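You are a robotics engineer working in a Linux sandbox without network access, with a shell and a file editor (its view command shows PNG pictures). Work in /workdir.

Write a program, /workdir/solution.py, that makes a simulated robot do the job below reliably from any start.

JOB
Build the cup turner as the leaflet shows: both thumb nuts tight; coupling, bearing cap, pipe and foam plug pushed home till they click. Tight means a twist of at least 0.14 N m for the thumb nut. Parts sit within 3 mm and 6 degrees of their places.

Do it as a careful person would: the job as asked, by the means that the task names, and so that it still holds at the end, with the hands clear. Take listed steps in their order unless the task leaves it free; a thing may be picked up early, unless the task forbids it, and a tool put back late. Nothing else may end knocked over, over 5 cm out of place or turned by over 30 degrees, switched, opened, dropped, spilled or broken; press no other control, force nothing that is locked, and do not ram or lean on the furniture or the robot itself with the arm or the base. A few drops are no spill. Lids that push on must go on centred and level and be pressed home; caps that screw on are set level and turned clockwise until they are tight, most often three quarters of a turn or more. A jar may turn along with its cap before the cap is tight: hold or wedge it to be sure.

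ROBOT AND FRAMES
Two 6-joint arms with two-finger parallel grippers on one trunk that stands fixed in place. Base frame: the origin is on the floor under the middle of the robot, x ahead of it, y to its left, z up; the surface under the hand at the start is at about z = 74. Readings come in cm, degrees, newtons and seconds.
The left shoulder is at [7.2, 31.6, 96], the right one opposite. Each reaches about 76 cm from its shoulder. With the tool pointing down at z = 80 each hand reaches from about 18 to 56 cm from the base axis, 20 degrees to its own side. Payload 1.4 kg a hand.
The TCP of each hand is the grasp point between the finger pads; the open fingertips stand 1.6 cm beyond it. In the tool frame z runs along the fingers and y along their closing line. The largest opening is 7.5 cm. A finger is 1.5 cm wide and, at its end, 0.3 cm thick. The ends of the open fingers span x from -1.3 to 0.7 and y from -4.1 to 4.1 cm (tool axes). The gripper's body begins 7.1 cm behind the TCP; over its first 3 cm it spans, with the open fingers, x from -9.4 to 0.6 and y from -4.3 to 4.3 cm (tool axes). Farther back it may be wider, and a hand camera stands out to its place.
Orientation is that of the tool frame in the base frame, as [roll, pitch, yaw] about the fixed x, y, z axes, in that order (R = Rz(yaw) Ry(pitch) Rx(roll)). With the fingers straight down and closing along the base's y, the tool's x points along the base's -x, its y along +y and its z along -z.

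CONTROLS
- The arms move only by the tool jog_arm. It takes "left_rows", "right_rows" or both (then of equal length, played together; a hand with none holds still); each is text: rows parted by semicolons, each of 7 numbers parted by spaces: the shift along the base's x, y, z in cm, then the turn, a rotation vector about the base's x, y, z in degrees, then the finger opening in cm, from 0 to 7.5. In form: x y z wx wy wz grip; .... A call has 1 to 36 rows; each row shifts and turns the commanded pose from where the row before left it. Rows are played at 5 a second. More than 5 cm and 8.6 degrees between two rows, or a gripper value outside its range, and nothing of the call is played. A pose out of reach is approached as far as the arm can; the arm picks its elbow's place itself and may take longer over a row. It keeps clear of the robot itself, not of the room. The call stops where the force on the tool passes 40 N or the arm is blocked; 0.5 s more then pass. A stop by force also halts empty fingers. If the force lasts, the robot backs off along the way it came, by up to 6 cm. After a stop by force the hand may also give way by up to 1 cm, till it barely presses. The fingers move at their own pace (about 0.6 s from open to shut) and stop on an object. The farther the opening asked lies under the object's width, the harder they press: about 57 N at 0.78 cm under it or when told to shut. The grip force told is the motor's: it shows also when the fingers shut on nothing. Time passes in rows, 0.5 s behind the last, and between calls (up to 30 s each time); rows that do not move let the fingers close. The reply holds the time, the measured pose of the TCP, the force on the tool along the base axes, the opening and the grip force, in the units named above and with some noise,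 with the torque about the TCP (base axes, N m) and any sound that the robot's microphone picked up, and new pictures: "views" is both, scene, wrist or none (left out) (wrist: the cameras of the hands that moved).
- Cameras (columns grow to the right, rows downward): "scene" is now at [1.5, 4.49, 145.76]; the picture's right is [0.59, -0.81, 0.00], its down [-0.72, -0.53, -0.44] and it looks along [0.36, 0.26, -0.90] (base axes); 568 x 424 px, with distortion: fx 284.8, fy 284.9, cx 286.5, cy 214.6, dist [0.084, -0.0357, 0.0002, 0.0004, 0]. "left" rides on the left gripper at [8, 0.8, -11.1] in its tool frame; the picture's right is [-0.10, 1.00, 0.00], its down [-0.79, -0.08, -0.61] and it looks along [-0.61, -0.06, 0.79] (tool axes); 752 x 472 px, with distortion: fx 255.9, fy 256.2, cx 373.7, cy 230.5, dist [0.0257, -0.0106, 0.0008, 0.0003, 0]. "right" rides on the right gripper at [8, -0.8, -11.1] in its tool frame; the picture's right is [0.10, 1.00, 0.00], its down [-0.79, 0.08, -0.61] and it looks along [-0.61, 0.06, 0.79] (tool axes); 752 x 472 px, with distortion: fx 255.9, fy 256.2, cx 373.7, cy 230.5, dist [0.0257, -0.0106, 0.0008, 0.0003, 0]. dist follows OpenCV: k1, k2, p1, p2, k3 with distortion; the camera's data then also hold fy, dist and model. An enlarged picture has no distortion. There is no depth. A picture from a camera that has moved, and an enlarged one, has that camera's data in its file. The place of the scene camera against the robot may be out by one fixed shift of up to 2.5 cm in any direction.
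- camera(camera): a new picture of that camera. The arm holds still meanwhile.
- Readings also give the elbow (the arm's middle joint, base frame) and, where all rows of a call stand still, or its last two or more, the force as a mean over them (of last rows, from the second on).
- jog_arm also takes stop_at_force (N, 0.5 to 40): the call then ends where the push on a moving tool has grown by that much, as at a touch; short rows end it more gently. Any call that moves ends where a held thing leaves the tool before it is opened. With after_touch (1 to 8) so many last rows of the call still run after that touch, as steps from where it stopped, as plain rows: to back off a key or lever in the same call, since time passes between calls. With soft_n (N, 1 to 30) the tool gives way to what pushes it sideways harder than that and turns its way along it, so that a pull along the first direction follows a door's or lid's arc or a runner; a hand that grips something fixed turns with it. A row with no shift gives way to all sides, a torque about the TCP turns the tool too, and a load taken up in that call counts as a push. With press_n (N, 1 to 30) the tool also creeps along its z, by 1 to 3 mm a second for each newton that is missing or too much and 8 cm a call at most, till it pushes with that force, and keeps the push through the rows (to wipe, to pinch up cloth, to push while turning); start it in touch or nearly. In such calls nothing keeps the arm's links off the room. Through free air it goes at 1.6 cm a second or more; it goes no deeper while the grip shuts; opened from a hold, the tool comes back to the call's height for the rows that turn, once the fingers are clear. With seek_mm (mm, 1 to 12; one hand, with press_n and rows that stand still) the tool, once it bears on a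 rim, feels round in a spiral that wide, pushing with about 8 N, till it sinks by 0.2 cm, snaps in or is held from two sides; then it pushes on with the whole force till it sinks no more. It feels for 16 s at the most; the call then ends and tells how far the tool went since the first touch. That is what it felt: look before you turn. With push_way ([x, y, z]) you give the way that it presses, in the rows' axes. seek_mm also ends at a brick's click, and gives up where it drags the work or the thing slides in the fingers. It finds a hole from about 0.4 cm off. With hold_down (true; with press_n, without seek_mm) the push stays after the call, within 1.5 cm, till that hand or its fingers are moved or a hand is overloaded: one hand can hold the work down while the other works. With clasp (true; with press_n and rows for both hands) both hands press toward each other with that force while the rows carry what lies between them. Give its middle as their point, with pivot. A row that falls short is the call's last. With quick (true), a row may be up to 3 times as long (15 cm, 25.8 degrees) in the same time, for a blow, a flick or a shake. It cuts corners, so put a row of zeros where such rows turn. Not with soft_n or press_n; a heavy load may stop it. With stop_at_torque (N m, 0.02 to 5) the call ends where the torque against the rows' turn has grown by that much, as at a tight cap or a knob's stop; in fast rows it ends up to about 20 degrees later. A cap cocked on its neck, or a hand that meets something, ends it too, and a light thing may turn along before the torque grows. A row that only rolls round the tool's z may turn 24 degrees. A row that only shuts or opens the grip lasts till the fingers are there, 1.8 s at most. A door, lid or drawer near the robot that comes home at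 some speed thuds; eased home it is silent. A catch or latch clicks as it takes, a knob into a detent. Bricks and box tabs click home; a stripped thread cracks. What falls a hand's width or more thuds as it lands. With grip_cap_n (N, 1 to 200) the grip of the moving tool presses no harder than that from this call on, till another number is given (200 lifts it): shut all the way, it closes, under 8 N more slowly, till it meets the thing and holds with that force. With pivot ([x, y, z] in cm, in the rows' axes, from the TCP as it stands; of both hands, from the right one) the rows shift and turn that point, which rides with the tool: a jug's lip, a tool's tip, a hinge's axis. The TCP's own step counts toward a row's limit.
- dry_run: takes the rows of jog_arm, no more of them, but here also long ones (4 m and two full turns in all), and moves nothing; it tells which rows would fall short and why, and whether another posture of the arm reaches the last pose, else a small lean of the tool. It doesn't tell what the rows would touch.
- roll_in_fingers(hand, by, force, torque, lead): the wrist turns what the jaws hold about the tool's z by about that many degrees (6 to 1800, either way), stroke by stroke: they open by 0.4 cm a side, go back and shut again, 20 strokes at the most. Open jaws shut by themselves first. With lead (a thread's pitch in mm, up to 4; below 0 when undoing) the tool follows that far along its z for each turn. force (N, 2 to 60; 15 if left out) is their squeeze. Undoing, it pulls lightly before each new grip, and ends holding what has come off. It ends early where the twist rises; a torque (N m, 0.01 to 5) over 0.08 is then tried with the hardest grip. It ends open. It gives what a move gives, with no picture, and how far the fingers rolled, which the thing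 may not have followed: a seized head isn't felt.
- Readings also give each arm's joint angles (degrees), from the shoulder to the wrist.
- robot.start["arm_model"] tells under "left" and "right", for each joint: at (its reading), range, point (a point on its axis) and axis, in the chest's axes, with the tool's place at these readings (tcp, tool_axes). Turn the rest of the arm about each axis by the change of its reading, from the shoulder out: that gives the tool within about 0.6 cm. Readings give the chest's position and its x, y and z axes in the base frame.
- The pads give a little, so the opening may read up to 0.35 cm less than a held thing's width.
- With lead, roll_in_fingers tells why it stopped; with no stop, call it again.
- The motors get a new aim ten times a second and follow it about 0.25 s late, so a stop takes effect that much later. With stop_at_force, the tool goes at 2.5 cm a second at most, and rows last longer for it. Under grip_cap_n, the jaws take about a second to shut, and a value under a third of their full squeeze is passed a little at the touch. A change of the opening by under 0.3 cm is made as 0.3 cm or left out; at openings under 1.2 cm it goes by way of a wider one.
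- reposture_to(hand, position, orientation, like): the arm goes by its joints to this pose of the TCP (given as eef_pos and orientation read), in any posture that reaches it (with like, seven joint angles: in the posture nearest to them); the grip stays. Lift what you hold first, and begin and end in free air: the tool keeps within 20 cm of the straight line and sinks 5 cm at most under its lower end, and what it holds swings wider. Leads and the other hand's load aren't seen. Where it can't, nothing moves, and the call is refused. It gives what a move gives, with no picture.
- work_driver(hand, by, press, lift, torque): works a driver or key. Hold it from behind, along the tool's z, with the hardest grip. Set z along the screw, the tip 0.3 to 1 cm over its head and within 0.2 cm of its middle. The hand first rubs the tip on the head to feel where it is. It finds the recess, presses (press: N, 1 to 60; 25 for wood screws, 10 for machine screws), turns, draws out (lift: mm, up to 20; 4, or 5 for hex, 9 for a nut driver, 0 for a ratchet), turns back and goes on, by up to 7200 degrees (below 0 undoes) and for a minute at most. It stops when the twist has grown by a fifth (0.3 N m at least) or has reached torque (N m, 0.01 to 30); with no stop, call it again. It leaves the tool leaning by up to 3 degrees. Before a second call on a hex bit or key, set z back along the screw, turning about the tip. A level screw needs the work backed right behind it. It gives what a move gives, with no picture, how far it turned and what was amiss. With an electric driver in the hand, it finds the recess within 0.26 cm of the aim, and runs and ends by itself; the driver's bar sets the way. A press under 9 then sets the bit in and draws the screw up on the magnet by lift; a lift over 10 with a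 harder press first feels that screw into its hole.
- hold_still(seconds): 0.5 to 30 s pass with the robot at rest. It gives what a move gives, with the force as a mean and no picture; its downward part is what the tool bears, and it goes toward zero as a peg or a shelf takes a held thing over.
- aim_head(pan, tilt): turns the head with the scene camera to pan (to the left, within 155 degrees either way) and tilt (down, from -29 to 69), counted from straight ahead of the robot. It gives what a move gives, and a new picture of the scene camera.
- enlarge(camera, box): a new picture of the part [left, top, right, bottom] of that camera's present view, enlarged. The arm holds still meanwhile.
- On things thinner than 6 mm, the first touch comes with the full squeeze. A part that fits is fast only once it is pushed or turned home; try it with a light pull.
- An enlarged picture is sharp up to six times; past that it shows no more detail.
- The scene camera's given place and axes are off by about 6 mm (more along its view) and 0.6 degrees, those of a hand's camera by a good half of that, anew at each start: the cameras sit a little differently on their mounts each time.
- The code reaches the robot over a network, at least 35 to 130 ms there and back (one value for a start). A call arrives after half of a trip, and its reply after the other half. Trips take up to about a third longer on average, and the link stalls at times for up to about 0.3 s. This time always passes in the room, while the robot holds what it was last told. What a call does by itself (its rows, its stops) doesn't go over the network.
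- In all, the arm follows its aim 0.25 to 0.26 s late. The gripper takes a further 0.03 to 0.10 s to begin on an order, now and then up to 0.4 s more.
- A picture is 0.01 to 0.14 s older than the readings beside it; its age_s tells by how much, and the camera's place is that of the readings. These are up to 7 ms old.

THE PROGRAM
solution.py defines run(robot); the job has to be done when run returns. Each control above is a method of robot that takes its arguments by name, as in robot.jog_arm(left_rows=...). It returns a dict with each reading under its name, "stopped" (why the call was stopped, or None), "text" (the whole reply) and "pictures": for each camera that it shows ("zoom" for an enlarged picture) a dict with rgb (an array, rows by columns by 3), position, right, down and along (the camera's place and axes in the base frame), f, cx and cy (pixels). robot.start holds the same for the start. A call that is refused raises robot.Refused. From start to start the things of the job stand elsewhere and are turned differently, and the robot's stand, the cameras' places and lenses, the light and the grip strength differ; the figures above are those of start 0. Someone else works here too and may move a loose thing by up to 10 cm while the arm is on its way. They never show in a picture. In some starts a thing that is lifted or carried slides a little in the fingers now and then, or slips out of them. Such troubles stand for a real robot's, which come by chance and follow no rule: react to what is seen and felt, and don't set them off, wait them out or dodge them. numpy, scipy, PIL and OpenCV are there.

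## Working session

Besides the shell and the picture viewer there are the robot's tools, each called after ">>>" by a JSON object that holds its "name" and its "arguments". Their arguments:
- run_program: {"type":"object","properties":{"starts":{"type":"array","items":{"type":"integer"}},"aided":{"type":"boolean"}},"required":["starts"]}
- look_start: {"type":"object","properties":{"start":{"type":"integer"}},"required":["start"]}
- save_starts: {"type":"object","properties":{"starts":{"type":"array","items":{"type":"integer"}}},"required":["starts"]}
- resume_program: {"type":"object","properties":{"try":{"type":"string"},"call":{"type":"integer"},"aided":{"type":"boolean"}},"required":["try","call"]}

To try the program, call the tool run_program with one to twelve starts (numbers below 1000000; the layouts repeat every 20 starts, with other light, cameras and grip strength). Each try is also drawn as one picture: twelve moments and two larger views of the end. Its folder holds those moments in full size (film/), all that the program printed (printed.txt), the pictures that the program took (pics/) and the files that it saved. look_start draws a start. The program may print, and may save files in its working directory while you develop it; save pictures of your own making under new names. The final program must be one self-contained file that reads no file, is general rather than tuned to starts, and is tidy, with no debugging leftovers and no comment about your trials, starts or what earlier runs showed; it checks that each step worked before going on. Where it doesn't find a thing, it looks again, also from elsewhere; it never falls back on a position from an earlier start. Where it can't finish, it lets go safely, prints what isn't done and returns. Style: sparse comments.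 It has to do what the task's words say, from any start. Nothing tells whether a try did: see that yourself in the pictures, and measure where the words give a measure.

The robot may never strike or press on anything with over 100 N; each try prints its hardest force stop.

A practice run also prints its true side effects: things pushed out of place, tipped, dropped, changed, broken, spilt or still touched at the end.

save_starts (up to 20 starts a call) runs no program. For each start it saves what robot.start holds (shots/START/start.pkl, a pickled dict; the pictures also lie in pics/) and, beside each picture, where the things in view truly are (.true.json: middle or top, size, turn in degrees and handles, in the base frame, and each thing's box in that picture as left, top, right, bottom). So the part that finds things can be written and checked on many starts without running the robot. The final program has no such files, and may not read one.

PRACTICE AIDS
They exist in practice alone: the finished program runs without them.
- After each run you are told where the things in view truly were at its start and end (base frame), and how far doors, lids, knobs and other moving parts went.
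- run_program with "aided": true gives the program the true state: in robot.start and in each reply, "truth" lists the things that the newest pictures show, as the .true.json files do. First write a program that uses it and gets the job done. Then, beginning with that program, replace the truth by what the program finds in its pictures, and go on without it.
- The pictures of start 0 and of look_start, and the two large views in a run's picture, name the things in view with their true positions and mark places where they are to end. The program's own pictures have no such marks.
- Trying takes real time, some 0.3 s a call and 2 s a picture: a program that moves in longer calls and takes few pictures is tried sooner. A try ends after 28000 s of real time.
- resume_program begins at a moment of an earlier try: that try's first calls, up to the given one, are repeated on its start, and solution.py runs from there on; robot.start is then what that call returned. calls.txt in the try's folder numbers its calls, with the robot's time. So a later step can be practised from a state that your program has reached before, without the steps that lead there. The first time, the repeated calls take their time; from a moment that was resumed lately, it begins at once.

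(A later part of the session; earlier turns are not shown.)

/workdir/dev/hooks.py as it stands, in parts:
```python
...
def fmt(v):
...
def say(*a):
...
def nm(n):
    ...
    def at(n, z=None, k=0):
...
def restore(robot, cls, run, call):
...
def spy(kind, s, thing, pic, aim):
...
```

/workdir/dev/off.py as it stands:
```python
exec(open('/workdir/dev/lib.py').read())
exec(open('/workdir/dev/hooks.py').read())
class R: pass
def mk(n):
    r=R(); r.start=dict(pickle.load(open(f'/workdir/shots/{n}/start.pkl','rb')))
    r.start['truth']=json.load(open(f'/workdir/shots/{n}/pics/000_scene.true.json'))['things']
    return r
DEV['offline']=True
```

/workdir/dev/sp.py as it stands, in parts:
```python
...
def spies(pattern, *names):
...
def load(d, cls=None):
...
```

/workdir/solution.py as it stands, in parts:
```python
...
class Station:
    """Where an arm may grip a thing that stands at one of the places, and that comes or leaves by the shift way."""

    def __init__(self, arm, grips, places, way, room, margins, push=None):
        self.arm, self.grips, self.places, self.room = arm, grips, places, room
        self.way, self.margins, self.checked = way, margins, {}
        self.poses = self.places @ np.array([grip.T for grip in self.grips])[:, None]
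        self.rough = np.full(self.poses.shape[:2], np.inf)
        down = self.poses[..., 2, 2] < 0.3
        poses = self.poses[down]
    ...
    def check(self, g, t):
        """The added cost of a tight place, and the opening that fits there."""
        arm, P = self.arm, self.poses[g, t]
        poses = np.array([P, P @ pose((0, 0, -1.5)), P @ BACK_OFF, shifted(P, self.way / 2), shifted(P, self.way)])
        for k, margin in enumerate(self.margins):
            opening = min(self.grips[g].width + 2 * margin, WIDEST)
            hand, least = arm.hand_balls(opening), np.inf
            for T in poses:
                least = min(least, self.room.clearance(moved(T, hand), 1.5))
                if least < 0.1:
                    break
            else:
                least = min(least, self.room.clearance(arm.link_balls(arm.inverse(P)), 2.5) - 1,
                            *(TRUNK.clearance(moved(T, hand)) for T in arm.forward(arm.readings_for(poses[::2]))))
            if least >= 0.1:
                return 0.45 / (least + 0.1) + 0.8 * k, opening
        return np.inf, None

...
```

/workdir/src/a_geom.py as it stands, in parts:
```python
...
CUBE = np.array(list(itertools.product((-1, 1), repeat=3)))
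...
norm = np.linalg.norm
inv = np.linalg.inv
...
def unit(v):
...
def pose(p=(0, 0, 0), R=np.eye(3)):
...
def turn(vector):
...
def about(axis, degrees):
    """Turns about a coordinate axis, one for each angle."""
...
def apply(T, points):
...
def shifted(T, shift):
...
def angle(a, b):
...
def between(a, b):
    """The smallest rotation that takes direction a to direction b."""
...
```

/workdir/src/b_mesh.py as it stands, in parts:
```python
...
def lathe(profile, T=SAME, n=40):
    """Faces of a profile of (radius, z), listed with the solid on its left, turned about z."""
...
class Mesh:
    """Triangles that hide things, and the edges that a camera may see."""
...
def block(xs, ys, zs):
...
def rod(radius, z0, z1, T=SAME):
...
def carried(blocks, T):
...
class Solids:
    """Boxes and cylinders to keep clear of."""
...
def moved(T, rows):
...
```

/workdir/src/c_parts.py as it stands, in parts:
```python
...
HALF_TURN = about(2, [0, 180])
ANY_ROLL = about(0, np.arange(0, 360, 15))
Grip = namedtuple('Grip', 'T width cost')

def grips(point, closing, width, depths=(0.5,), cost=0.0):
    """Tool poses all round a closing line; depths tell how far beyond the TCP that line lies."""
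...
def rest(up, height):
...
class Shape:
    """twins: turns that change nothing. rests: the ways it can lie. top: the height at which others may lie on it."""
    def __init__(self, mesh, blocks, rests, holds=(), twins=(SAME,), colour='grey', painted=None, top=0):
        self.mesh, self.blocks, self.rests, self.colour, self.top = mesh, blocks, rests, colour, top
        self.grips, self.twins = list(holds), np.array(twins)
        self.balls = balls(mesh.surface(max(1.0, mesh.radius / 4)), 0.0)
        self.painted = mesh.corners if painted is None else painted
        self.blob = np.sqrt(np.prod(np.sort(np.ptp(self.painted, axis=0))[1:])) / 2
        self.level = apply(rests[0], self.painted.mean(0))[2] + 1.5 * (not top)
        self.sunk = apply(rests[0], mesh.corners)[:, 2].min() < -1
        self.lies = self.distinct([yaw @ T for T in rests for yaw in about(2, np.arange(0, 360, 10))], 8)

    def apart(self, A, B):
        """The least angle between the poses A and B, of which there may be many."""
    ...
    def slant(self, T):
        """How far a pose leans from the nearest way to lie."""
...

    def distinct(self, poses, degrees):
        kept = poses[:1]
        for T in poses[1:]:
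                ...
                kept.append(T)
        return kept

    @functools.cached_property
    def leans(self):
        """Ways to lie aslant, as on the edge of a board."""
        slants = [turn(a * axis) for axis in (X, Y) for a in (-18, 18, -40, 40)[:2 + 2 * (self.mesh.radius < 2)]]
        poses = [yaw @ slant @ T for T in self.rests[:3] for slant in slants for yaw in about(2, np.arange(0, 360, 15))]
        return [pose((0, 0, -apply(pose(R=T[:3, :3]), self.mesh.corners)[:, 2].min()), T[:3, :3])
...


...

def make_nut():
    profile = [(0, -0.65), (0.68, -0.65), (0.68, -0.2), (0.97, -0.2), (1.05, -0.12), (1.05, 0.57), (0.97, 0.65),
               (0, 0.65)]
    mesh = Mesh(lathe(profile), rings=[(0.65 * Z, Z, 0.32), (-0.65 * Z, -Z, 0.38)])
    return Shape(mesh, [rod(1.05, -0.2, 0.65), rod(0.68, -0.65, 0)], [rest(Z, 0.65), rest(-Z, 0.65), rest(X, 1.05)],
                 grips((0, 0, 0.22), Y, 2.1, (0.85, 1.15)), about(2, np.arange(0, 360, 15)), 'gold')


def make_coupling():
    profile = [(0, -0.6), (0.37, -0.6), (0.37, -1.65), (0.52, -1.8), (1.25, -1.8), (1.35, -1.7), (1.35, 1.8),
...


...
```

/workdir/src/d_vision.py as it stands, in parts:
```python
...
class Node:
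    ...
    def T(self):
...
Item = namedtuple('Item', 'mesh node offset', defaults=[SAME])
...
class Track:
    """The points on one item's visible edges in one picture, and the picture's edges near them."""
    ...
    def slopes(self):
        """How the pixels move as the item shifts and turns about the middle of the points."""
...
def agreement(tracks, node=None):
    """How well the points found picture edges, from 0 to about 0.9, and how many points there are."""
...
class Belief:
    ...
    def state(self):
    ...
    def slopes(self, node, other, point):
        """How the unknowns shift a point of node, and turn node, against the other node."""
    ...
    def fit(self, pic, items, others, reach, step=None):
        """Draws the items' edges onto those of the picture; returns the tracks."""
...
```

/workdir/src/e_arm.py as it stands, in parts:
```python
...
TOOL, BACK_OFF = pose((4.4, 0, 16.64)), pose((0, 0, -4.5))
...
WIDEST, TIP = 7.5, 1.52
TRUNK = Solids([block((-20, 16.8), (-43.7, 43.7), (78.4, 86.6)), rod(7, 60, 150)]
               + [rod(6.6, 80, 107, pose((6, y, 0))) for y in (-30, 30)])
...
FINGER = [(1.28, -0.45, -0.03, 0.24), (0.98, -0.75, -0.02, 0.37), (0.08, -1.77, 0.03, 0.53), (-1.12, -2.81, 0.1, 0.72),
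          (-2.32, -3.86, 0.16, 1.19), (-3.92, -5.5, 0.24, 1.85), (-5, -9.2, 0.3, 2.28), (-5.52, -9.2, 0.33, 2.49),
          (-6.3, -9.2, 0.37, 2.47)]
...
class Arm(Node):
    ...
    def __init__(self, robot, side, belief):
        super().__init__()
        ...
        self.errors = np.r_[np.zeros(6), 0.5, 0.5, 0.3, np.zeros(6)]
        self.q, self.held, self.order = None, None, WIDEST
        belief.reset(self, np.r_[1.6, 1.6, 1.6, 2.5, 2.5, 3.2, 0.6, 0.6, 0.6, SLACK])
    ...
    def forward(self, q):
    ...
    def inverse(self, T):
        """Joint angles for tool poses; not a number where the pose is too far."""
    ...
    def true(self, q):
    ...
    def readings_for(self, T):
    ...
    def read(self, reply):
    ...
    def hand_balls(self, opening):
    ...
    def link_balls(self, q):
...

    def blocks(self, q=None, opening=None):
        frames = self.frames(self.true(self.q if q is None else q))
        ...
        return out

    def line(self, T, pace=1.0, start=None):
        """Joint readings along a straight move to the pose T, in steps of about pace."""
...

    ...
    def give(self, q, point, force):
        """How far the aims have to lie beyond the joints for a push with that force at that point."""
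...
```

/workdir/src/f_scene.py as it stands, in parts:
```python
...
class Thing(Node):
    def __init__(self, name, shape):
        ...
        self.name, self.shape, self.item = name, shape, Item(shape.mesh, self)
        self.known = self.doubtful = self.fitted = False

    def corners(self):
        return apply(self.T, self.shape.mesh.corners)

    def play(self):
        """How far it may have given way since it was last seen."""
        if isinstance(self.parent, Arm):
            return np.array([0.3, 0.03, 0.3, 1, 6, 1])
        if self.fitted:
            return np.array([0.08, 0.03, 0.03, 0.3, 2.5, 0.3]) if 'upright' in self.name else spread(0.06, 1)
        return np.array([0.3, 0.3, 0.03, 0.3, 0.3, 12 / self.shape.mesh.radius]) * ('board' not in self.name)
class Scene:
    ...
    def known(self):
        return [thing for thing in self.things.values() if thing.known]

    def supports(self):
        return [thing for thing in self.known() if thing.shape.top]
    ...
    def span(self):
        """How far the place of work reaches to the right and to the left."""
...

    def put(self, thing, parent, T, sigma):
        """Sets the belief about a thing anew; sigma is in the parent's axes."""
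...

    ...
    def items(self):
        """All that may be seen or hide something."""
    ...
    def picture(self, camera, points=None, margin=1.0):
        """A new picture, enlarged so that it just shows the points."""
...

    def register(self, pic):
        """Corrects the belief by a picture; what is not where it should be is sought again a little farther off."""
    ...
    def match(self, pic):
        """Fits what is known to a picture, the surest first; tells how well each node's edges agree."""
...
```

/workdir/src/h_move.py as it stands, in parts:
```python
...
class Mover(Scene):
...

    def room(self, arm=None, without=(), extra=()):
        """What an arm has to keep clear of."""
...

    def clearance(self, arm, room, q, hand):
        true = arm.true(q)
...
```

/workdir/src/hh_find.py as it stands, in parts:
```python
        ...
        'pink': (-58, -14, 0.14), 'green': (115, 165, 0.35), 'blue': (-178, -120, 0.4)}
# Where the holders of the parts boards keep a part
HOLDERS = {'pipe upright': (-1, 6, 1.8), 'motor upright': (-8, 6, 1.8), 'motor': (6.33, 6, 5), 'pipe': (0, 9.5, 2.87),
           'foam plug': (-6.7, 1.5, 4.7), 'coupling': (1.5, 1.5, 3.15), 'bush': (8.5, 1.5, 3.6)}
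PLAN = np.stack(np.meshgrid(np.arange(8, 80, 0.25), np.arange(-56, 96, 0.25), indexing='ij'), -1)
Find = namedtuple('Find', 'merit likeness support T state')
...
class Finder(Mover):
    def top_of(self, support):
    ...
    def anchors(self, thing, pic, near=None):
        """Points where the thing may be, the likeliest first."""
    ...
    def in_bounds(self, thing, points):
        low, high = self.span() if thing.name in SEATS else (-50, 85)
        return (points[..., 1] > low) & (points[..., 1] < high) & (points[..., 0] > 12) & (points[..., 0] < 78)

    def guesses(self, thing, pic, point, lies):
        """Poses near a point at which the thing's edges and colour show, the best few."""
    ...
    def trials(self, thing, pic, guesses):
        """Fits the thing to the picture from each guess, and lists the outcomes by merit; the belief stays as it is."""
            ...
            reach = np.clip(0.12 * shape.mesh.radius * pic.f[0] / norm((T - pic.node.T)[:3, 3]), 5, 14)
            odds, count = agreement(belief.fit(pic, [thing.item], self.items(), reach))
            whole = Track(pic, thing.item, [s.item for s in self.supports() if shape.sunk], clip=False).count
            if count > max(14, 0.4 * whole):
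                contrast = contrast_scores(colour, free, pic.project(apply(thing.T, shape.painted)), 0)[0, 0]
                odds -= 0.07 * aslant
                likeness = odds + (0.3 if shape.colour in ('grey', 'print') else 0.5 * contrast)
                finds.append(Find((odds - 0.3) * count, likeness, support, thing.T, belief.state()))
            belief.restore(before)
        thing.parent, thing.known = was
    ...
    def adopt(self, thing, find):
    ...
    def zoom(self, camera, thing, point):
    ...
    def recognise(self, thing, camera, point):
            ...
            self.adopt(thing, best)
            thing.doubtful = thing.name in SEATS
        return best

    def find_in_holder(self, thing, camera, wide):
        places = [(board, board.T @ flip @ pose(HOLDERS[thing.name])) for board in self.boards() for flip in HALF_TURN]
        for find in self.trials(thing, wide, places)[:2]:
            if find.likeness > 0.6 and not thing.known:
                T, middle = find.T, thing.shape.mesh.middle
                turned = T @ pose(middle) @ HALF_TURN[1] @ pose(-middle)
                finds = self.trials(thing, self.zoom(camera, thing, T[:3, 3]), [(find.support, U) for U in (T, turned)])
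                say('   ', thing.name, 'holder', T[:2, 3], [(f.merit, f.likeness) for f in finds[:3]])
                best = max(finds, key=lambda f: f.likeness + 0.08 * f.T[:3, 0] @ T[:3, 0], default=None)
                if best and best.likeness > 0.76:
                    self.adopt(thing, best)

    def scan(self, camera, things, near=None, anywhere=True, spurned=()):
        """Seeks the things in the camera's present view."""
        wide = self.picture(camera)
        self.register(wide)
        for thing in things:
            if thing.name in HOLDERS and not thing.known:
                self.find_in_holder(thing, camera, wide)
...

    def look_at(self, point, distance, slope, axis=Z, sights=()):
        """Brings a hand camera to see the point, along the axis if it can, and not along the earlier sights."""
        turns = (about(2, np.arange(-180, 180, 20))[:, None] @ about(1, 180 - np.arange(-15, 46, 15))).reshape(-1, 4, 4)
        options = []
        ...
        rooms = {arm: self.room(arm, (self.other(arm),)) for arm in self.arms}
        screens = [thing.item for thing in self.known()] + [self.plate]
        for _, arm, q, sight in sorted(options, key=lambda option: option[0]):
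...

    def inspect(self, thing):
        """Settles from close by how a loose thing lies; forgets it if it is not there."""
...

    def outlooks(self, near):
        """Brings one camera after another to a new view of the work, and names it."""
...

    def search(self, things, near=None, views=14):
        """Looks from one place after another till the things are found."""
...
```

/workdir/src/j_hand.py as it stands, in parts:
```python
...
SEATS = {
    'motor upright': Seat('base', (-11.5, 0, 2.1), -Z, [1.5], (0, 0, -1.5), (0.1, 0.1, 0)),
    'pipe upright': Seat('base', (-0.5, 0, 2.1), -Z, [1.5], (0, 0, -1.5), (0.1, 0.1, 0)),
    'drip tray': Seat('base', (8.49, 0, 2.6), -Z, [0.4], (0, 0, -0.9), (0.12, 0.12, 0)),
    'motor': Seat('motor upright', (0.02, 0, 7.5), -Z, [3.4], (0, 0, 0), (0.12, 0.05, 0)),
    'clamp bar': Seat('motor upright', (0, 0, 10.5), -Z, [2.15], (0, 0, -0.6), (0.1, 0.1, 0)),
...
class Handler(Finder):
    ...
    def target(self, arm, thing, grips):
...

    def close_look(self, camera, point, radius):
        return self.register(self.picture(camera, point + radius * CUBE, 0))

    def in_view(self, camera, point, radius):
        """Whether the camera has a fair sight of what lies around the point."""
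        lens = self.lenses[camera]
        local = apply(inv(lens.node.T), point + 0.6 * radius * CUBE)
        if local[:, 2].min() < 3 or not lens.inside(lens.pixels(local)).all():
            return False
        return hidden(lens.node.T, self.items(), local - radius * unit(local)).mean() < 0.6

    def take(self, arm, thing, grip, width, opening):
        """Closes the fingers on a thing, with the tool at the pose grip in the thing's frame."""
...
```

View /tmp/m.png

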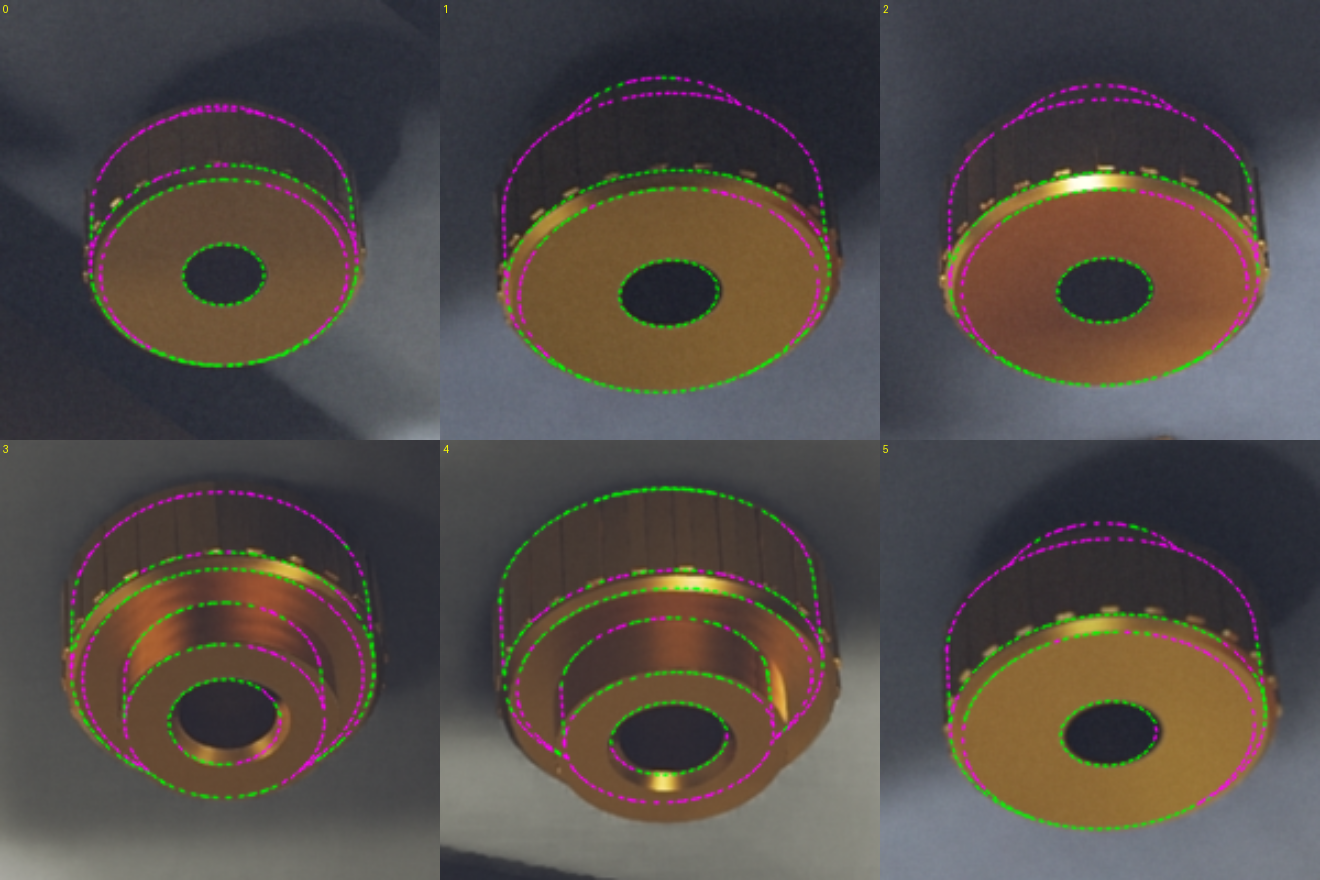

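```bash
cd /workdir && cat > /tmp/a.py <<'EOF'
exec(open('/workdir/dev/sp.py').read())
for d in spies('038_start[026]'):
    s,th,pic,aim=load(d)
    fs=s.trials(th,pic,s.guesses(th,pic,aim,th.shape.lies))
    if not fs or fs[0].likeness<0.62: continue
    f=fs[0]; eye=pic.node.T[:3,3].copy(); top=s.top_of(f.support); out=[]
    h=min((abs(r[2,3]-(f.T[2,3]-top)),r[2,3]) for r in th.shape.rests)[1]
    ray=unit(f.T[:3,3]-eye); base=eye+ray*(top+h-eye[2])/ray[2]; st=s.belief.state()
    for k in (-1.5,-1,-.5,0,.5,1):
        s.put(th,pic.node,pose(base+k*ray,f.T[:3,:3]),(0.15,0.15,0.3,2,2,2))
        o,c=agreement(s.belief.fit(pic,[th.item],s.items(),5)); out.append((o,(th.T[:3,3]-base)@ray)); s.belief.restore(st)
    J=s.belief.slopes(f.support,pic.node,base)[:3]
    print(d['run'],nm(th),nm(f.support),f'sd z {np.sqrt((J@st[1]@J.T)[2,2]):.2f}',fmt(max(out)), 'top',fmt(top))
EOF
python /tmp/a.py
```

```text
038_start0 tray B2 sd z 0.06 (0.54 0.60) top 75.74
038_start0 tray B2 sd z 0.07 (0.70 -0.17) top 75.80
038_start0 n1 table sd z 0.06 (0.59 -1.45) top 73.99
038_start0 cap B1 sd z 0.05 (0.67 -0.13) top 75.71
038_start0 cap B1 sd z 0.07 (0.67 0.27) top 75.74
038_start0 n2 B1 sd z 0.02 (0.55 -1.45) top 75.67
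038_start0 n2 B1 sd z 0.02 (0.57 -1.40) top 75.63
038_start2 tray B2 sd z 0.06 (0.78 0.28) top 76.09
038_start2 cap B1 sd z 0.04 (0.65 0.89) top 75.86
038_start2 cap B1 sd z 0.03 (0.70 0.25) top 75.83
038_start2 bar B1 sd z 0.03 (0.75 -0.00) top 75.81
038_start2 n2 B1 sd z 0.02 (0.58 -1.45) top 75.85
038_start2 n2 B1 sd z 0.02 (0.64 -1.28) top 75.84
038_start2 n1 B1 sd z 0.02 (0.54 -1.54) top 75.77
038_start6 tray B1 sd z 0.05 (0.74 0.01) top 75.76
038_start6 cap table sd z 0.07 (0.78 0.06) top 73.85
038_start6 cap table sd z 0.06 (0.77 0.24) top 73.87
038_start6 bar B2 sd z 0.03 (0.82 -0.16) top 75.73
038_start6 bar B2 sd z 0.04 (0.85 0.12) top 75.71
038_start6 n1 table sd z 0.04 (0.55 -1.03) top 73.82
038_start6 n1 table sd z 0.04 (0.57 -1.41) top 73.77
```

```bash
cd /workdir && cat > /tmp/a.py <<'EOF'
exec(open('/workdir/dev/sp.py').read())
D=[]
for d in spies('038_start[026]','nut'):
    s,th,pic,aim=load(d)
    fs=s.trials(th,pic,s.guesses(th,pic,aim,th.shape.lies))
    if not fs or fs[0].likeness<0.62 or th.shape.slant(fs[0].T)>5: continue
    f=fs[0]; eye=pic.node.T[:3,3].copy(); top=s.top_of(f.support)
    ray=unit(f.T[:3,3]-eye); base=eye+ray*(top+0.65-eye[2])/ray[2]
    D.append((s,th,pic,pose(base,between(Z,Z*np.sign(f.T[2,2]))),s.belief.state(),s.items()))
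print(len(D))
def mesh(p):
    R,c,cl,hub,zh,h1,h2,H=p
    return Mesh(lathe([(0,-H),(hub,-H),(hub,zh),(R-cl,zh),(R,zh+cl),(R,H-c),(R-c,H),(0,H)]),rings=[(H*Z,Z,h1),(-H*Z,-Z,h2)])
def score(p):
    m=mesh(p); out=[]
    for s,th,pic,T,st,items in D:
        s.put(th,pic.node,T,(0.15,0.15,0.05,0.7,0.7,0.7)); it=Item(m,th)
        out.append(agreement(s.belief.fit(pic,[it],items,5))[0]); s.belief.restore(st)
    return np.mean(out)
p=np.array([1.11,.08,.08,.72,-.2,.34,.40,.65]); best=score(p); print(best,score([1.05,.08,.08,.68,-.2,.32,.38,.65]))
for step in (.03,.015,.015):
    for k in range(8):
        for sg in (1,-1):
            while True:
                q=p.copy(); q[k]+=sg*step; v=score(q)
                if v>best+0.001: best,p=v,q
                else: break
    print(best,list(p.round(3)))
EOF
python /tmp/a.py
```

```text
8
0.5164082969333289 0.3918462107077775
0.5875689918440656 [np.float64(1.14), np.float64(0.08), np.float64(0.02), np.float64(0.75), np.float64(-0.2), np.float64(0.34), np.float64(0.43), np.float64(0.65)]
0.6253083488302627 [np.float64(1.125), np.float64(0.065), np.float64(0.005), np.float64(0.75), np.float64(-0.2), np.float64(0.34), np.float64(0.43), np.float64(0.665)]
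0.6301398205653264 [np.float64(1.125), np.float64(0.065), np.float64(0.005), np.float64(0.75), np.float64(-0.185), np.float64(0.34), np.float64(0.43), np.float64(0.665)]
```

```bash
cd /workdir && python - <<'EOF'
def edit(p,*pairs):
    s=open(p).read()
    for a,b in zip(pairs[::2],pairs[1::2]):
        assert s.count(a)==1,(p,a,s.count(a))
        s=s.replace(a,b)
    open(p,'w').write(s)
open('dev/ed.py','w').write('''def edit(p,*pairs):
    p='/workdir/'+p; s=open(p).read()
    for a,b in zip(pairs[::2],pairs[1::2]):
        assert s.count(a)==1,(p,a,s.count(a))
        s=s.replace(a,b)
    open(p,'w').write(s)
def cut(p,a,b,new):
    p='/workdir/'+p; s=open(p).read(); i=s.index(a); j=s.index(b,i) if b else len(s)
    open(p,'w').write(s[:i]+new+s[j:])
''')
exec(open('dev/ed.py').read())
cut('src/c_parts.py','def make_nut','def make_coupling','''def make_nut():
    profile = [(0, -0.65), (0.75, -0.65), (0.75, -0.2), (1.12, -0.2), (1.12, 0.59), (1.06, 0.65), (0, 0.65)]
    mesh = Mesh(lathe(profile), rings=[(0.65 * Z, Z, 0.34), (-0.65 * Z, -Z, 0.43)])
    return Shape(mesh, [rod(1.1, -0.2, 0.65), rod(0.75, -0.65, 0)], [rest(Z, 0.65), rest(-Z, 0.65), rest(X, 1.1)],
                 grips((0, 0, 0.22), Y, 2.2, (0.85, 1.15)), about(2, np.arange(0, 360, 15)), 'gold')


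''')
edit('src/c_parts.py',"Grip = namedtuple('Grip', 'T width cost')","Grip = namedtuple('Grip', 'T width cost opening', defaults=[0, None])",
"        self.lies = self.distinct(","        self.stands = [T for T in rests if abs(apply(T, mesh.corners)[:, 2].min()) < 0.2]\n        self.lies = self.distinct(")
edit('src/f_scene.py',"        self.known = self.doubtful = self.fitted = False\n","        self.known = self.doubtful = self.fitted = False\n        self.kit = None\n",
'''    def corners(self):
        return apply(self.T, self.shape.mesh.corners)
''','''    def corners(self):
        return apply(self.T, self.shape.mesh.corners)

    def middle(self):
        return apply(self.T, self.shape.mesh.middle)

    def placed(self):
        return self.known and (not isinstance(self.parent, Thing) or self.parent.placed())
''',
"if thing.known]\n\n    def supports","if thing.placed()]\n\n    def supports")
edit('src/hh_find.py',
"""# Where the holders of the parts boards keep a part
HOLDERS = {'pipe upright': (-1, 6, 1.8), 'motor upright': (-8, 6, 1.8), 'motor': (6.33, 6, 5), 'pipe': (0, 9.5, 2.87),
           'foam plug': (-6.7, 1.5, 4.7), 'coupling': (1.5, 1.5, 3.15), 'bush': (8.5, 1.5, 3.6)}
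""","""# Where the holders of the two parts boards keep a part
KITS = [{'pipe upright': (-1, 6, 1.8), 'motor upright': (-8, 6, 1.8), 'motor': (6.33, 6, 5)},
        {'pipe': (0, 9.5, 2.87), 'foam plug': (-6.7, 1.5, 4.7), 'coupling': (1.5, 1.5, 3.15), 'bush': (8.5, 1.5, 3.6)}]
HOLDERS = {name: kit for kit in KITS for name in kit}
""",
"""        return (points[..., 1] > low) & (points[..., 1] < high) & (points[..., 0] > 12) & (points[..., 0] < 78)
""","""        front = self.front() - 6 if thing.name in SEATS else 12
        return (points[..., 1] > low) & (points[..., 1] < high) & (points[..., 0] > front) & (points[..., 0] < 78)
""",
"""            odds, count = agreement(belief.fit(pic, [thing.item], self.items(), reach))
""","""            odds, count = agreement(belief.fit(pic, [thing.item], self.items(), reach))
            if aslant:
                sight = thing.T[:3, 3] - pic.node.T[:3, 3]
                T = shifted(thing.T, sight * (self.top_of(support) - thing.corners()[:, 2].min()) / sight[2])
                belief.restore(before)
                self.put(thing, support, T, (loose, loose, 0.15, 7, 7, 7))
                odds, count = agreement(belief.fit(pic, [thing.item], self.items(), reach))
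""",
"            thing.doubtful = thing.name in SEATS\n","            thing.doubtful = thing.name in SEATS or shape.colour == 'dark' and best.likeness < 1.1\n")
cut('src/hh_find.py','    def find_in_holder','    def scan','''    def find_in_holder(self, thing, camera, wide):
        kit, boards = HOLDERS[thing.name], self.boards()
        frames = [(board, board.kit[1]) for board in boards if board.kit and board.kit[0] is kit]
        frames = frames or [(board, flip) for board in boards if not board.kit for flip in HALF_TURN]
        for board, flip in frames:
            T, middle = board.T @ flip @ pose(kit[thing.name]), thing.shape.mesh.middle
            if thing.known or not self.in_view(camera, apply(T, middle), thing.shape.mesh.radius, 0.8):
                continue
            if board.kit or any(f.likeness > 0.6 for f in self.trials(thing, wide, [(board, T)])):
                turned = T @ pose(middle) @ HALF_TURN[1] @ pose(-middle)
                finds = self.trials(thing, self.zoom(camera, thing, T[:3, 3]), [(board, T), (board, turned)])
                say('   ', thing.name, 'holder', T[:2, 3], [(f.merit, f.likeness) for f in finds[:3]])
                best = max(finds, key=lambda f: f.likeness + 0.08 * f.T[:3, 0] @ T[:3, 0], default=None)
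                if best and best.likeness > (0.76 if board.kit else 0.85):
                    self.adopt(thing, best)
                    board.kit, board.doubtful = (kit, flip), False

''')
cut('src/hh_find.py','    def inspect','    def outlooks','''    def rivals(self, thing, pic, point, earlier):
        """The ways in which the thing may lie, each with its merit over all pictures so far."""
        shape, rivals = thing.shape, []
        for merit, find in earlier:
            lie = pose((0, 0, find.T[2, 3] - self.top_of(find.support)), find.T[:3, :3])
            rivals += [(merit + f.merit, f) for f in self.trials(thing, pic, self.guesses(thing, pic, point, [lie]))[:1]]
        if not earlier:
            lies = [shape.lies, shape.leans] if thing.name in SEATS else [shape.lies]
            for find in self.trials(thing, pic, [g for ways in lies for g in self.guesses(thing, pic, point, ways)]):
                if find.likeness > 0.65 and all(shape.apart(find.T, f.T) > 12 for _, f in rivals):
                    rivals.append((find.merit, find))
        return sorted(rivals, key=lambda rival: -rival[0])[:4]

    def inspect(self, thing):
        """Settles from close by how a loose thing lies; forgets it if it is not there."""
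        shape, point = thing.shape, apply(thing.T, thing.shape.painted.mean(0))
        axis = thing.T[:3, 0 if thing.name in HOLDERS else 2] * (1, 1, 0)
        sights, rivals, best = [], [], None
        thing.doubtful = False
        while len(sights) < 2:
            thing.known = True
            camera, sight = self.look_at(thing, 21 + shape.mesh.radius, 45, axis, sights)
            sights.append(sight)
            thing.known = False
            wide = self.picture(camera)
            self.register(wide)
            near = [p for p in self.anchors(thing, wide, point) if norm(np.cross(p - point, sight)) < 2.5]
            aim = near[0] if near and shape.colour != 'grey' else point
            pic = self.zoom(camera, thing, aim)
            spy('inspect', self, thing, pic, aim)
            rivals = self.rivals(thing, pic, aim, rivals)
            say('    inspect', thing.name, sight, [(m, f.likeness, nm(f.support), int(angle(f.T[:3, 2], Z)), int(shape.slant(f.T))) for m, f in rivals])
            if rivals:
                merit, best = rivals[0]
                others = [m for m, f in rivals[1:] if thing.name != 'bearing cap' or shape.apart(f.T, best.T) < 160]
                if best.likeness > 0.9 and max(others, default=0) < 0.7 * merit:
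                    break
        if rivals and best.likeness > 0.76:
            self.adopt(thing, best)
            if thing.name == 'bearing cap':
                self.read_holes(thing)

    def read_holes(self, cap):
        """Tells the cap's underside from its top by the widened mouths of its holes."""
        sights, odds = [], []
        while len(odds) < 60 and len(sights) < 3:
            normal = cap.T[:3, 2]
            camera, sight = self.look_at(cap, 21, 62 if abs(normal[2]) < 0.7 else 25, normal * (1, 1, 0), sights)
            sights.append(sight)
            self.register(self.picture(camera))
            flip = turn(180 * Y * (sight @ normal < 0))
            for y in (-3, 3) * bool(abs(sight @ normal) > 0.5):
                pic = self.picture(camera, apply(cap.T, (0, y, 0)) + 1.2 * CUBE, 0)
                self.register(pic)
                spy('holes', self, cap, pic, sight)
                track = Track(pic, Item(cap.shape.mesh, cap, flip), self.items(), 4)
                if track.count:
                    track.scan(3)
                    found = track.match(1.1)[1][(np.abs(track.local[:, :2]) < (0.5, 3.6)).all(1)]
                    odds += list((found - 0.25) * np.sign(sight @ normal))
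                    say('    holes', sight @ normal, len(found), np.mean(found) if len(found) else 0)
        if sum(odds) < 0:
            cap.local = cap.local @ turn(180 * Y)

''')
edit('src/hh_find.py',
'''    def look_at(self, point, distance, slope, axis=Z, sights=()):
        """Brings a hand camera to see the point, along the axis if it can, and not along the earlier sights."""
''','''    def look_at(self, target, distance, slope, axis=Z, sights=()):
        """Brings a hand camera to see a thing or point, along the axis if it can, and not along the earlier sights."""
        point = target.middle() if isinstance(target, Thing) else target
''',
"screens = [thing.item for thing in self.known()] + [self.plate]","screens = [thing.item for thing in self.known() if thing is not target] + [self.plate]")
cut('src/hh_find.py','    def search',None,'''    def confirm(self, thing):
        """Whether a thing that was found from afar is really there."""
        if thing.known and thing.doubtful:
            try:
                self.inspect(thing)
            except Trouble:
                thing.known = True
        return thing.known

    def search(self, things, near=None, views=15):
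        """Looks from one place after another till the things are found."""
        spurned = []
        for count, camera in enumerate(itertools.islice(self.outlooks(near), views)):
            say('outlook', count, camera, [nm(t) for t in things if not t.known])
            self.scan(camera, things, near, near is not None or count > 3, spurned)
            for thing in things:
                if thing.known and not self.confirm(thing) and count % 5 < 4:
                    spurned.append((thing.shape, thing.T[:3, 3]))
            if all(thing.known for thing in things):
                break

    def survey(self):
        """Finds the base, the boards and what stands on them, and takes note of the small parts that lie about."""
        things = list(self.things.values())
        self.scan('scene', things[:1])
        self.search([thing for thing in things if thing.name in HOLDERS or thing.name not in SEATS])
        for camera in itertools.islice(self.outlooks(None), 3):
            self.scan(camera, things)
            if all(thing.known for thing in things):
                break
''')
edit('src/f_scene.py',"    def put(self, thing, parent, T, sigma):",'''    def front(self):
        """An x from which on there is sure to be table."""
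        return max([board.corners()[:, 0].min() for board in self.boards()], default=18)

    def put(self, thing, parent, T, sigma):''')
s=open('src/j_hand.py').read(); i=s.index('    def close_look'); j=s.index('    def take')
blk=s[i:j]; open('src/j_hand.py','w').write(s[:i]+s[j:])
blk=blk.replace("def in_view(self, camera, point, radius):","def in_view(self, camera, point, radius, share=0.6):").replace("apply(inv(lens.node.T), point + 0.6 * radius * CUBE)","apply(inv(lens.node.T), point + 0.6 * radius * CUBE * (1, 1, 0.5))").replace(".mean() < 0.6",".mean() < share")
edit('src/f_scene.py',"    def register(self, pic):",blk+"    def register(self, pic):")
cut('src/h_move.py','    def room(','    def clearance','''    def clutter(self, without=()):
        """The things on the table, and the space around the work that has not been looked at."""
        (low, high), every = self.span(), (-150, 150)
        blocks = [block(every, (high, 150), (0, 150)), block((10, 150), (-150, low), (70, 82)),
                  block((72 if self.things['leaflet'].known else 50, 150), every, (70, 101))]
        return blocks + [b for thing in self.known() if thing not in without for b in carried(thing.shape.blocks, thing.T)]

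    def room(self, arm, without=(), extra=()):
        """What an arm has to keep clear of."""
        blocks = self.clutter((arm.held, *without)) + carried([block((-30, 60), (-150, 150), (-10, 0))], self.table.T)
        if not all(self.things[name].known for name in HOLDERS):
            blocks.append(block((10, 150), (-150, 150), (70, 88)))
        if self.other(arm) not in without:
            blocks += self.other(arm).blocks()
        return Solids(blocks + list(extra))

''')
cut('src/e_arm.py','    def blocks(','    def line','''    def hand_blocks(self, opening):
        hand, levels, half = list(self.body_blocks), (TIP, 1, 0.55, 0.1, -0.5, -1.1, -2.3, -3.9, -6.3), opening / 2
        zs, backs, _, outers = np.array(FINGER[::-1]).T
        for k, (upper, lower) in itertools.product((1, -1), zip(levels, levels[1:])):
            across = k * half, k * (half + np.interp(lower, zs, outers))
            hand.append(block((np.interp(lower, zs, backs), 0.65), across, (lower, upper)))
        return hand

    def link_blocks(self, q):
        frames = self.frames(q)
        return [rod(r - 0.7, -3, norm(np.subtract(b, a)) + 3, frames[k] @ pose(a, between(Z, np.subtract(b, a))))
                for k, a, b, r in self.links]

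    def blocks(self):
        return carried(self.hand_blocks(self.opening), self.T) + self.link_blocks(self.true(self.q))

''')
edit('src/e_arm.py',"self.q, self.held, self.order = None, None, WIDEST","self.q, self.held, self.exit, self.order = None, None, None, WIDEST")
EOF
cat > src/i_plan.py <<'EOF'


# ---------------------------------------------------------------- choosing grips

class Station:
    """Where an arm may grip a thing that stands at one of the places, and that comes or leaves by the shift way."""

    def __init__(self, arm, grips, places, way, room, margins, push=None):
        self.arm, self.grips, self.places, self.room = arm, grips, places, room
        self.way, self.margins = way, margins
        self.poses = self.places @ np.array([grip.T for grip in self.grips]).reshape(-1, 1, 4, 4)
        self.rough = np.full(self.poses.shape[:2], np.inf)
        down = self.poses[..., 2, 2] < 0.3
        poses = self.poses[down]
        ease = np.min([arm.ease(P) for P in (poses, shifted(poses, way), poses @ BACK_OFF)], 0)
        cost = (angle(poses[:, :3, 2], -Z) / 35) ** 2 + 14 / np.maximum(ease, 1)
        if push is not None:
            cost += np.abs(arm.give(arm.readings_for(poses), poses[:, :3, 3], push)).max(1) / 4
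        self.rough[down] = np.where(ease > 3.5, cost, np.inf)

    def check(self, g, t):
        """The added cost of a tight place, and the opening that fits there."""
        arm, P = self.arm, self.poses[g, t]
        poses = np.array([P, P @ pose((0, 0, -1.5)), P @ BACK_OFF, shifted(P, self.way / 2), shifted(P, self.way)])
        for k, margin in enumerate(self.margins):
            opening = min(self.grips[g].width + 2 * margin, WIDEST)
            hand, least = arm.hand_balls(opening), np.inf
            for T in poses:
                least = min(least, self.room.clearance(moved(T, hand), 1.5))
                if least < 0.1:
                    break
            else:
                least = min(least, self.room.clearance(arm.link_balls(arm.inverse(P)), 2.5) - 1,
                            *(TRUNK.clearance(moved(T, hand)) for T in arm.forward(arm.readings_for(poses[::2]))))
            if least >= 0.1:
                return 0.45 / (least + 0.1) + 0.8 * k, opening
        return np.inf, None

    def serve(self, g):
        """The best place for one grip, and the grip with its cost and opening there."""
        place, grip = None, self.grips[g]._replace(cost=np.inf)
        for t in np.argsort(self.rough[g])[:12]:
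            cost = self.grips[g].cost + self.rough[g, t]
            if cost + 0.3 >= grip.cost:
                break
            extra, opening = self.check(g, t)
            if cost + extra < grip.cost:
                place, grip = t, grip._replace(cost=cost + extra, opening=opening)
        return place, grip

    def offers(self):
        return [(place, grip) for place, grip in map(self.serve, range(len(self.grips))) if place is not None]

    def cheapest(self):
        """The number of the cheapest grip with its place and its data there, if any grip serves."""
        found = None, None, Grip(None, None, np.inf)
        bounds = [grip.cost + rough.min(initial=np.inf) + 0.3 for grip, rough in zip(self.grips, self.rough)]
        for g in np.argsort(bounds):
            if bounds[g] >= found[2].cost:
                break
            found = min(found, (g, *self.serve(g)), key=lambda entry: entry[2].cost)
        return found


Meeting = namedtuple('Meeting', 'cost given taken T')
SPINS = np.array([pose(R=R) for R in Rotation.random(3000, random_state=0).as_matrix()])
VENUES = np.array(list(itertools.product((32, 39, 46), (-10, 0, 10, 20), (13, 18, 24))))


def hand_gap(giver, given, taker, taken):
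    """The least distance between two hands while one takes a thing over from the other."""
    held, hand, least = giver.outline(given.width + 0.8), taker.hand_balls(taken.opening), np.inf
    for back, away in ((0, 0), (1.5, 0), (4.5, 0), (0, 1.5), (0, 4.5)):
        least = min(least, held.clearance(moved(pose(away * Z) @ inv(given.T) @ taken.T @ pose(-back * Z), hand), 1))
        if least < 0.15:
            break
    return least


def venue(hands, level):
    """The cost and pose of a thing at which two hands, each given as arm, grip and room, can hold it together."""
    cost = sum((angle(SPINS[:, :3, :3] @ grip.T[:3, 2], (0.3, 0.65 * arm.sign, -0.7)) / 45) ** 2 for arm, grip, _ in hands)
    spins = np.argsort(cost)[:200]
    poses = shifted(np.repeat(SPINS[spins, None], len(VENUES), 1), VENUES + level * Z).reshape(-1, 4, 4)
    cost = (cost[spins, None] + VENUES[:, 2] / 6 + np.abs(VENUES[:, 0] - 40) / 10).ravel()
    for arm, grip, _ in hands:
        ease = np.minimum(arm.ease(poses @ grip.T), arm.ease(poses @ grip.T @ BACK_OFF))
        cost += np.where(ease > 6, 14 / np.maximum(ease, 1), np.inf)
    for k in np.argsort(cost)[:min(np.isfinite(cost).sum(), 60)]:
        gaps = []
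        for (arm, grip, room), (other, opposite, _) in (hands, hands[::-1]):
            T, links = poses[k] @ grip.T @ pose(-2 * Z), Solids(other.link_blocks(other.inverse(poses[k] @ opposite.T)))
            rows = np.concatenate([moved(T, arm.hand_balls(grip.width + 1)), arm.link_balls(arm.inverse(T))])
            gaps += [room.clearance(rows), links.clearance(rows), TRUNK.clearance(moved(T, arm.body_balls))]
        if min(gaps) > 2.5:
            return cost[k], poses[k]
    return np.inf, None


def meeting(shape, giver, picks, taker, takes, rooms, level):
    """The cheapest way to pass a thing from a hand with one of the picks to a hand with one of the takes."""
    takes = [grip._replace(T=twin @ grip.T, opening=min(grip.width + 1.3, WIDEST)) for grip in takes for twin in shape.twins]
    best, tried = Meeting(np.inf, None, None, None), 0
    if not picks or not takes:
        return best
    spreads = angle(np.array([grip.T[:3, 2] for grip in picks])[:, None], np.array([grip.T[:3, 2] for grip in takes]))
    costs = np.add.outer([grip.cost for grip in picks], [grip.cost for grip in takes]) + ((spreads - 105) / 60) ** 2
    costs[spreads < 55] = np.inf
    for i, j in zip(*np.unravel_index(np.argsort(costs, axis=None)[:6000], costs.shape)):
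        if costs[i, j] + 5 >= best.cost or tried > 40:
            break
        least = hand_gap(giver, picks[i], taker, takes[j])
        if least >= 0.15 and costs[i, j] + 0.6 / least + 4.4 < best.cost:
            tried += 1
            cost, T = venue([(giver, picks[i], rooms[giver]), (taker, takes[j], rooms[taker])], level)
            best = min(best, Meeting(costs[i, j] + 0.6 / least + cost, picks[i], takes[j], T), key=lambda m: m.cost)
    return best
EOF
python - <<'EOF'
exec(open('/workdir/dev/ed.py').read())
edit('src/e_arm.py',"    def link_blocks(self, q):",'''    @functools.cache
    def outline(self, opening):
        return Solids(self.hand_blocks(opening))

    def link_blocks(self, q):''')
EOF
```

```text
(no output)
```

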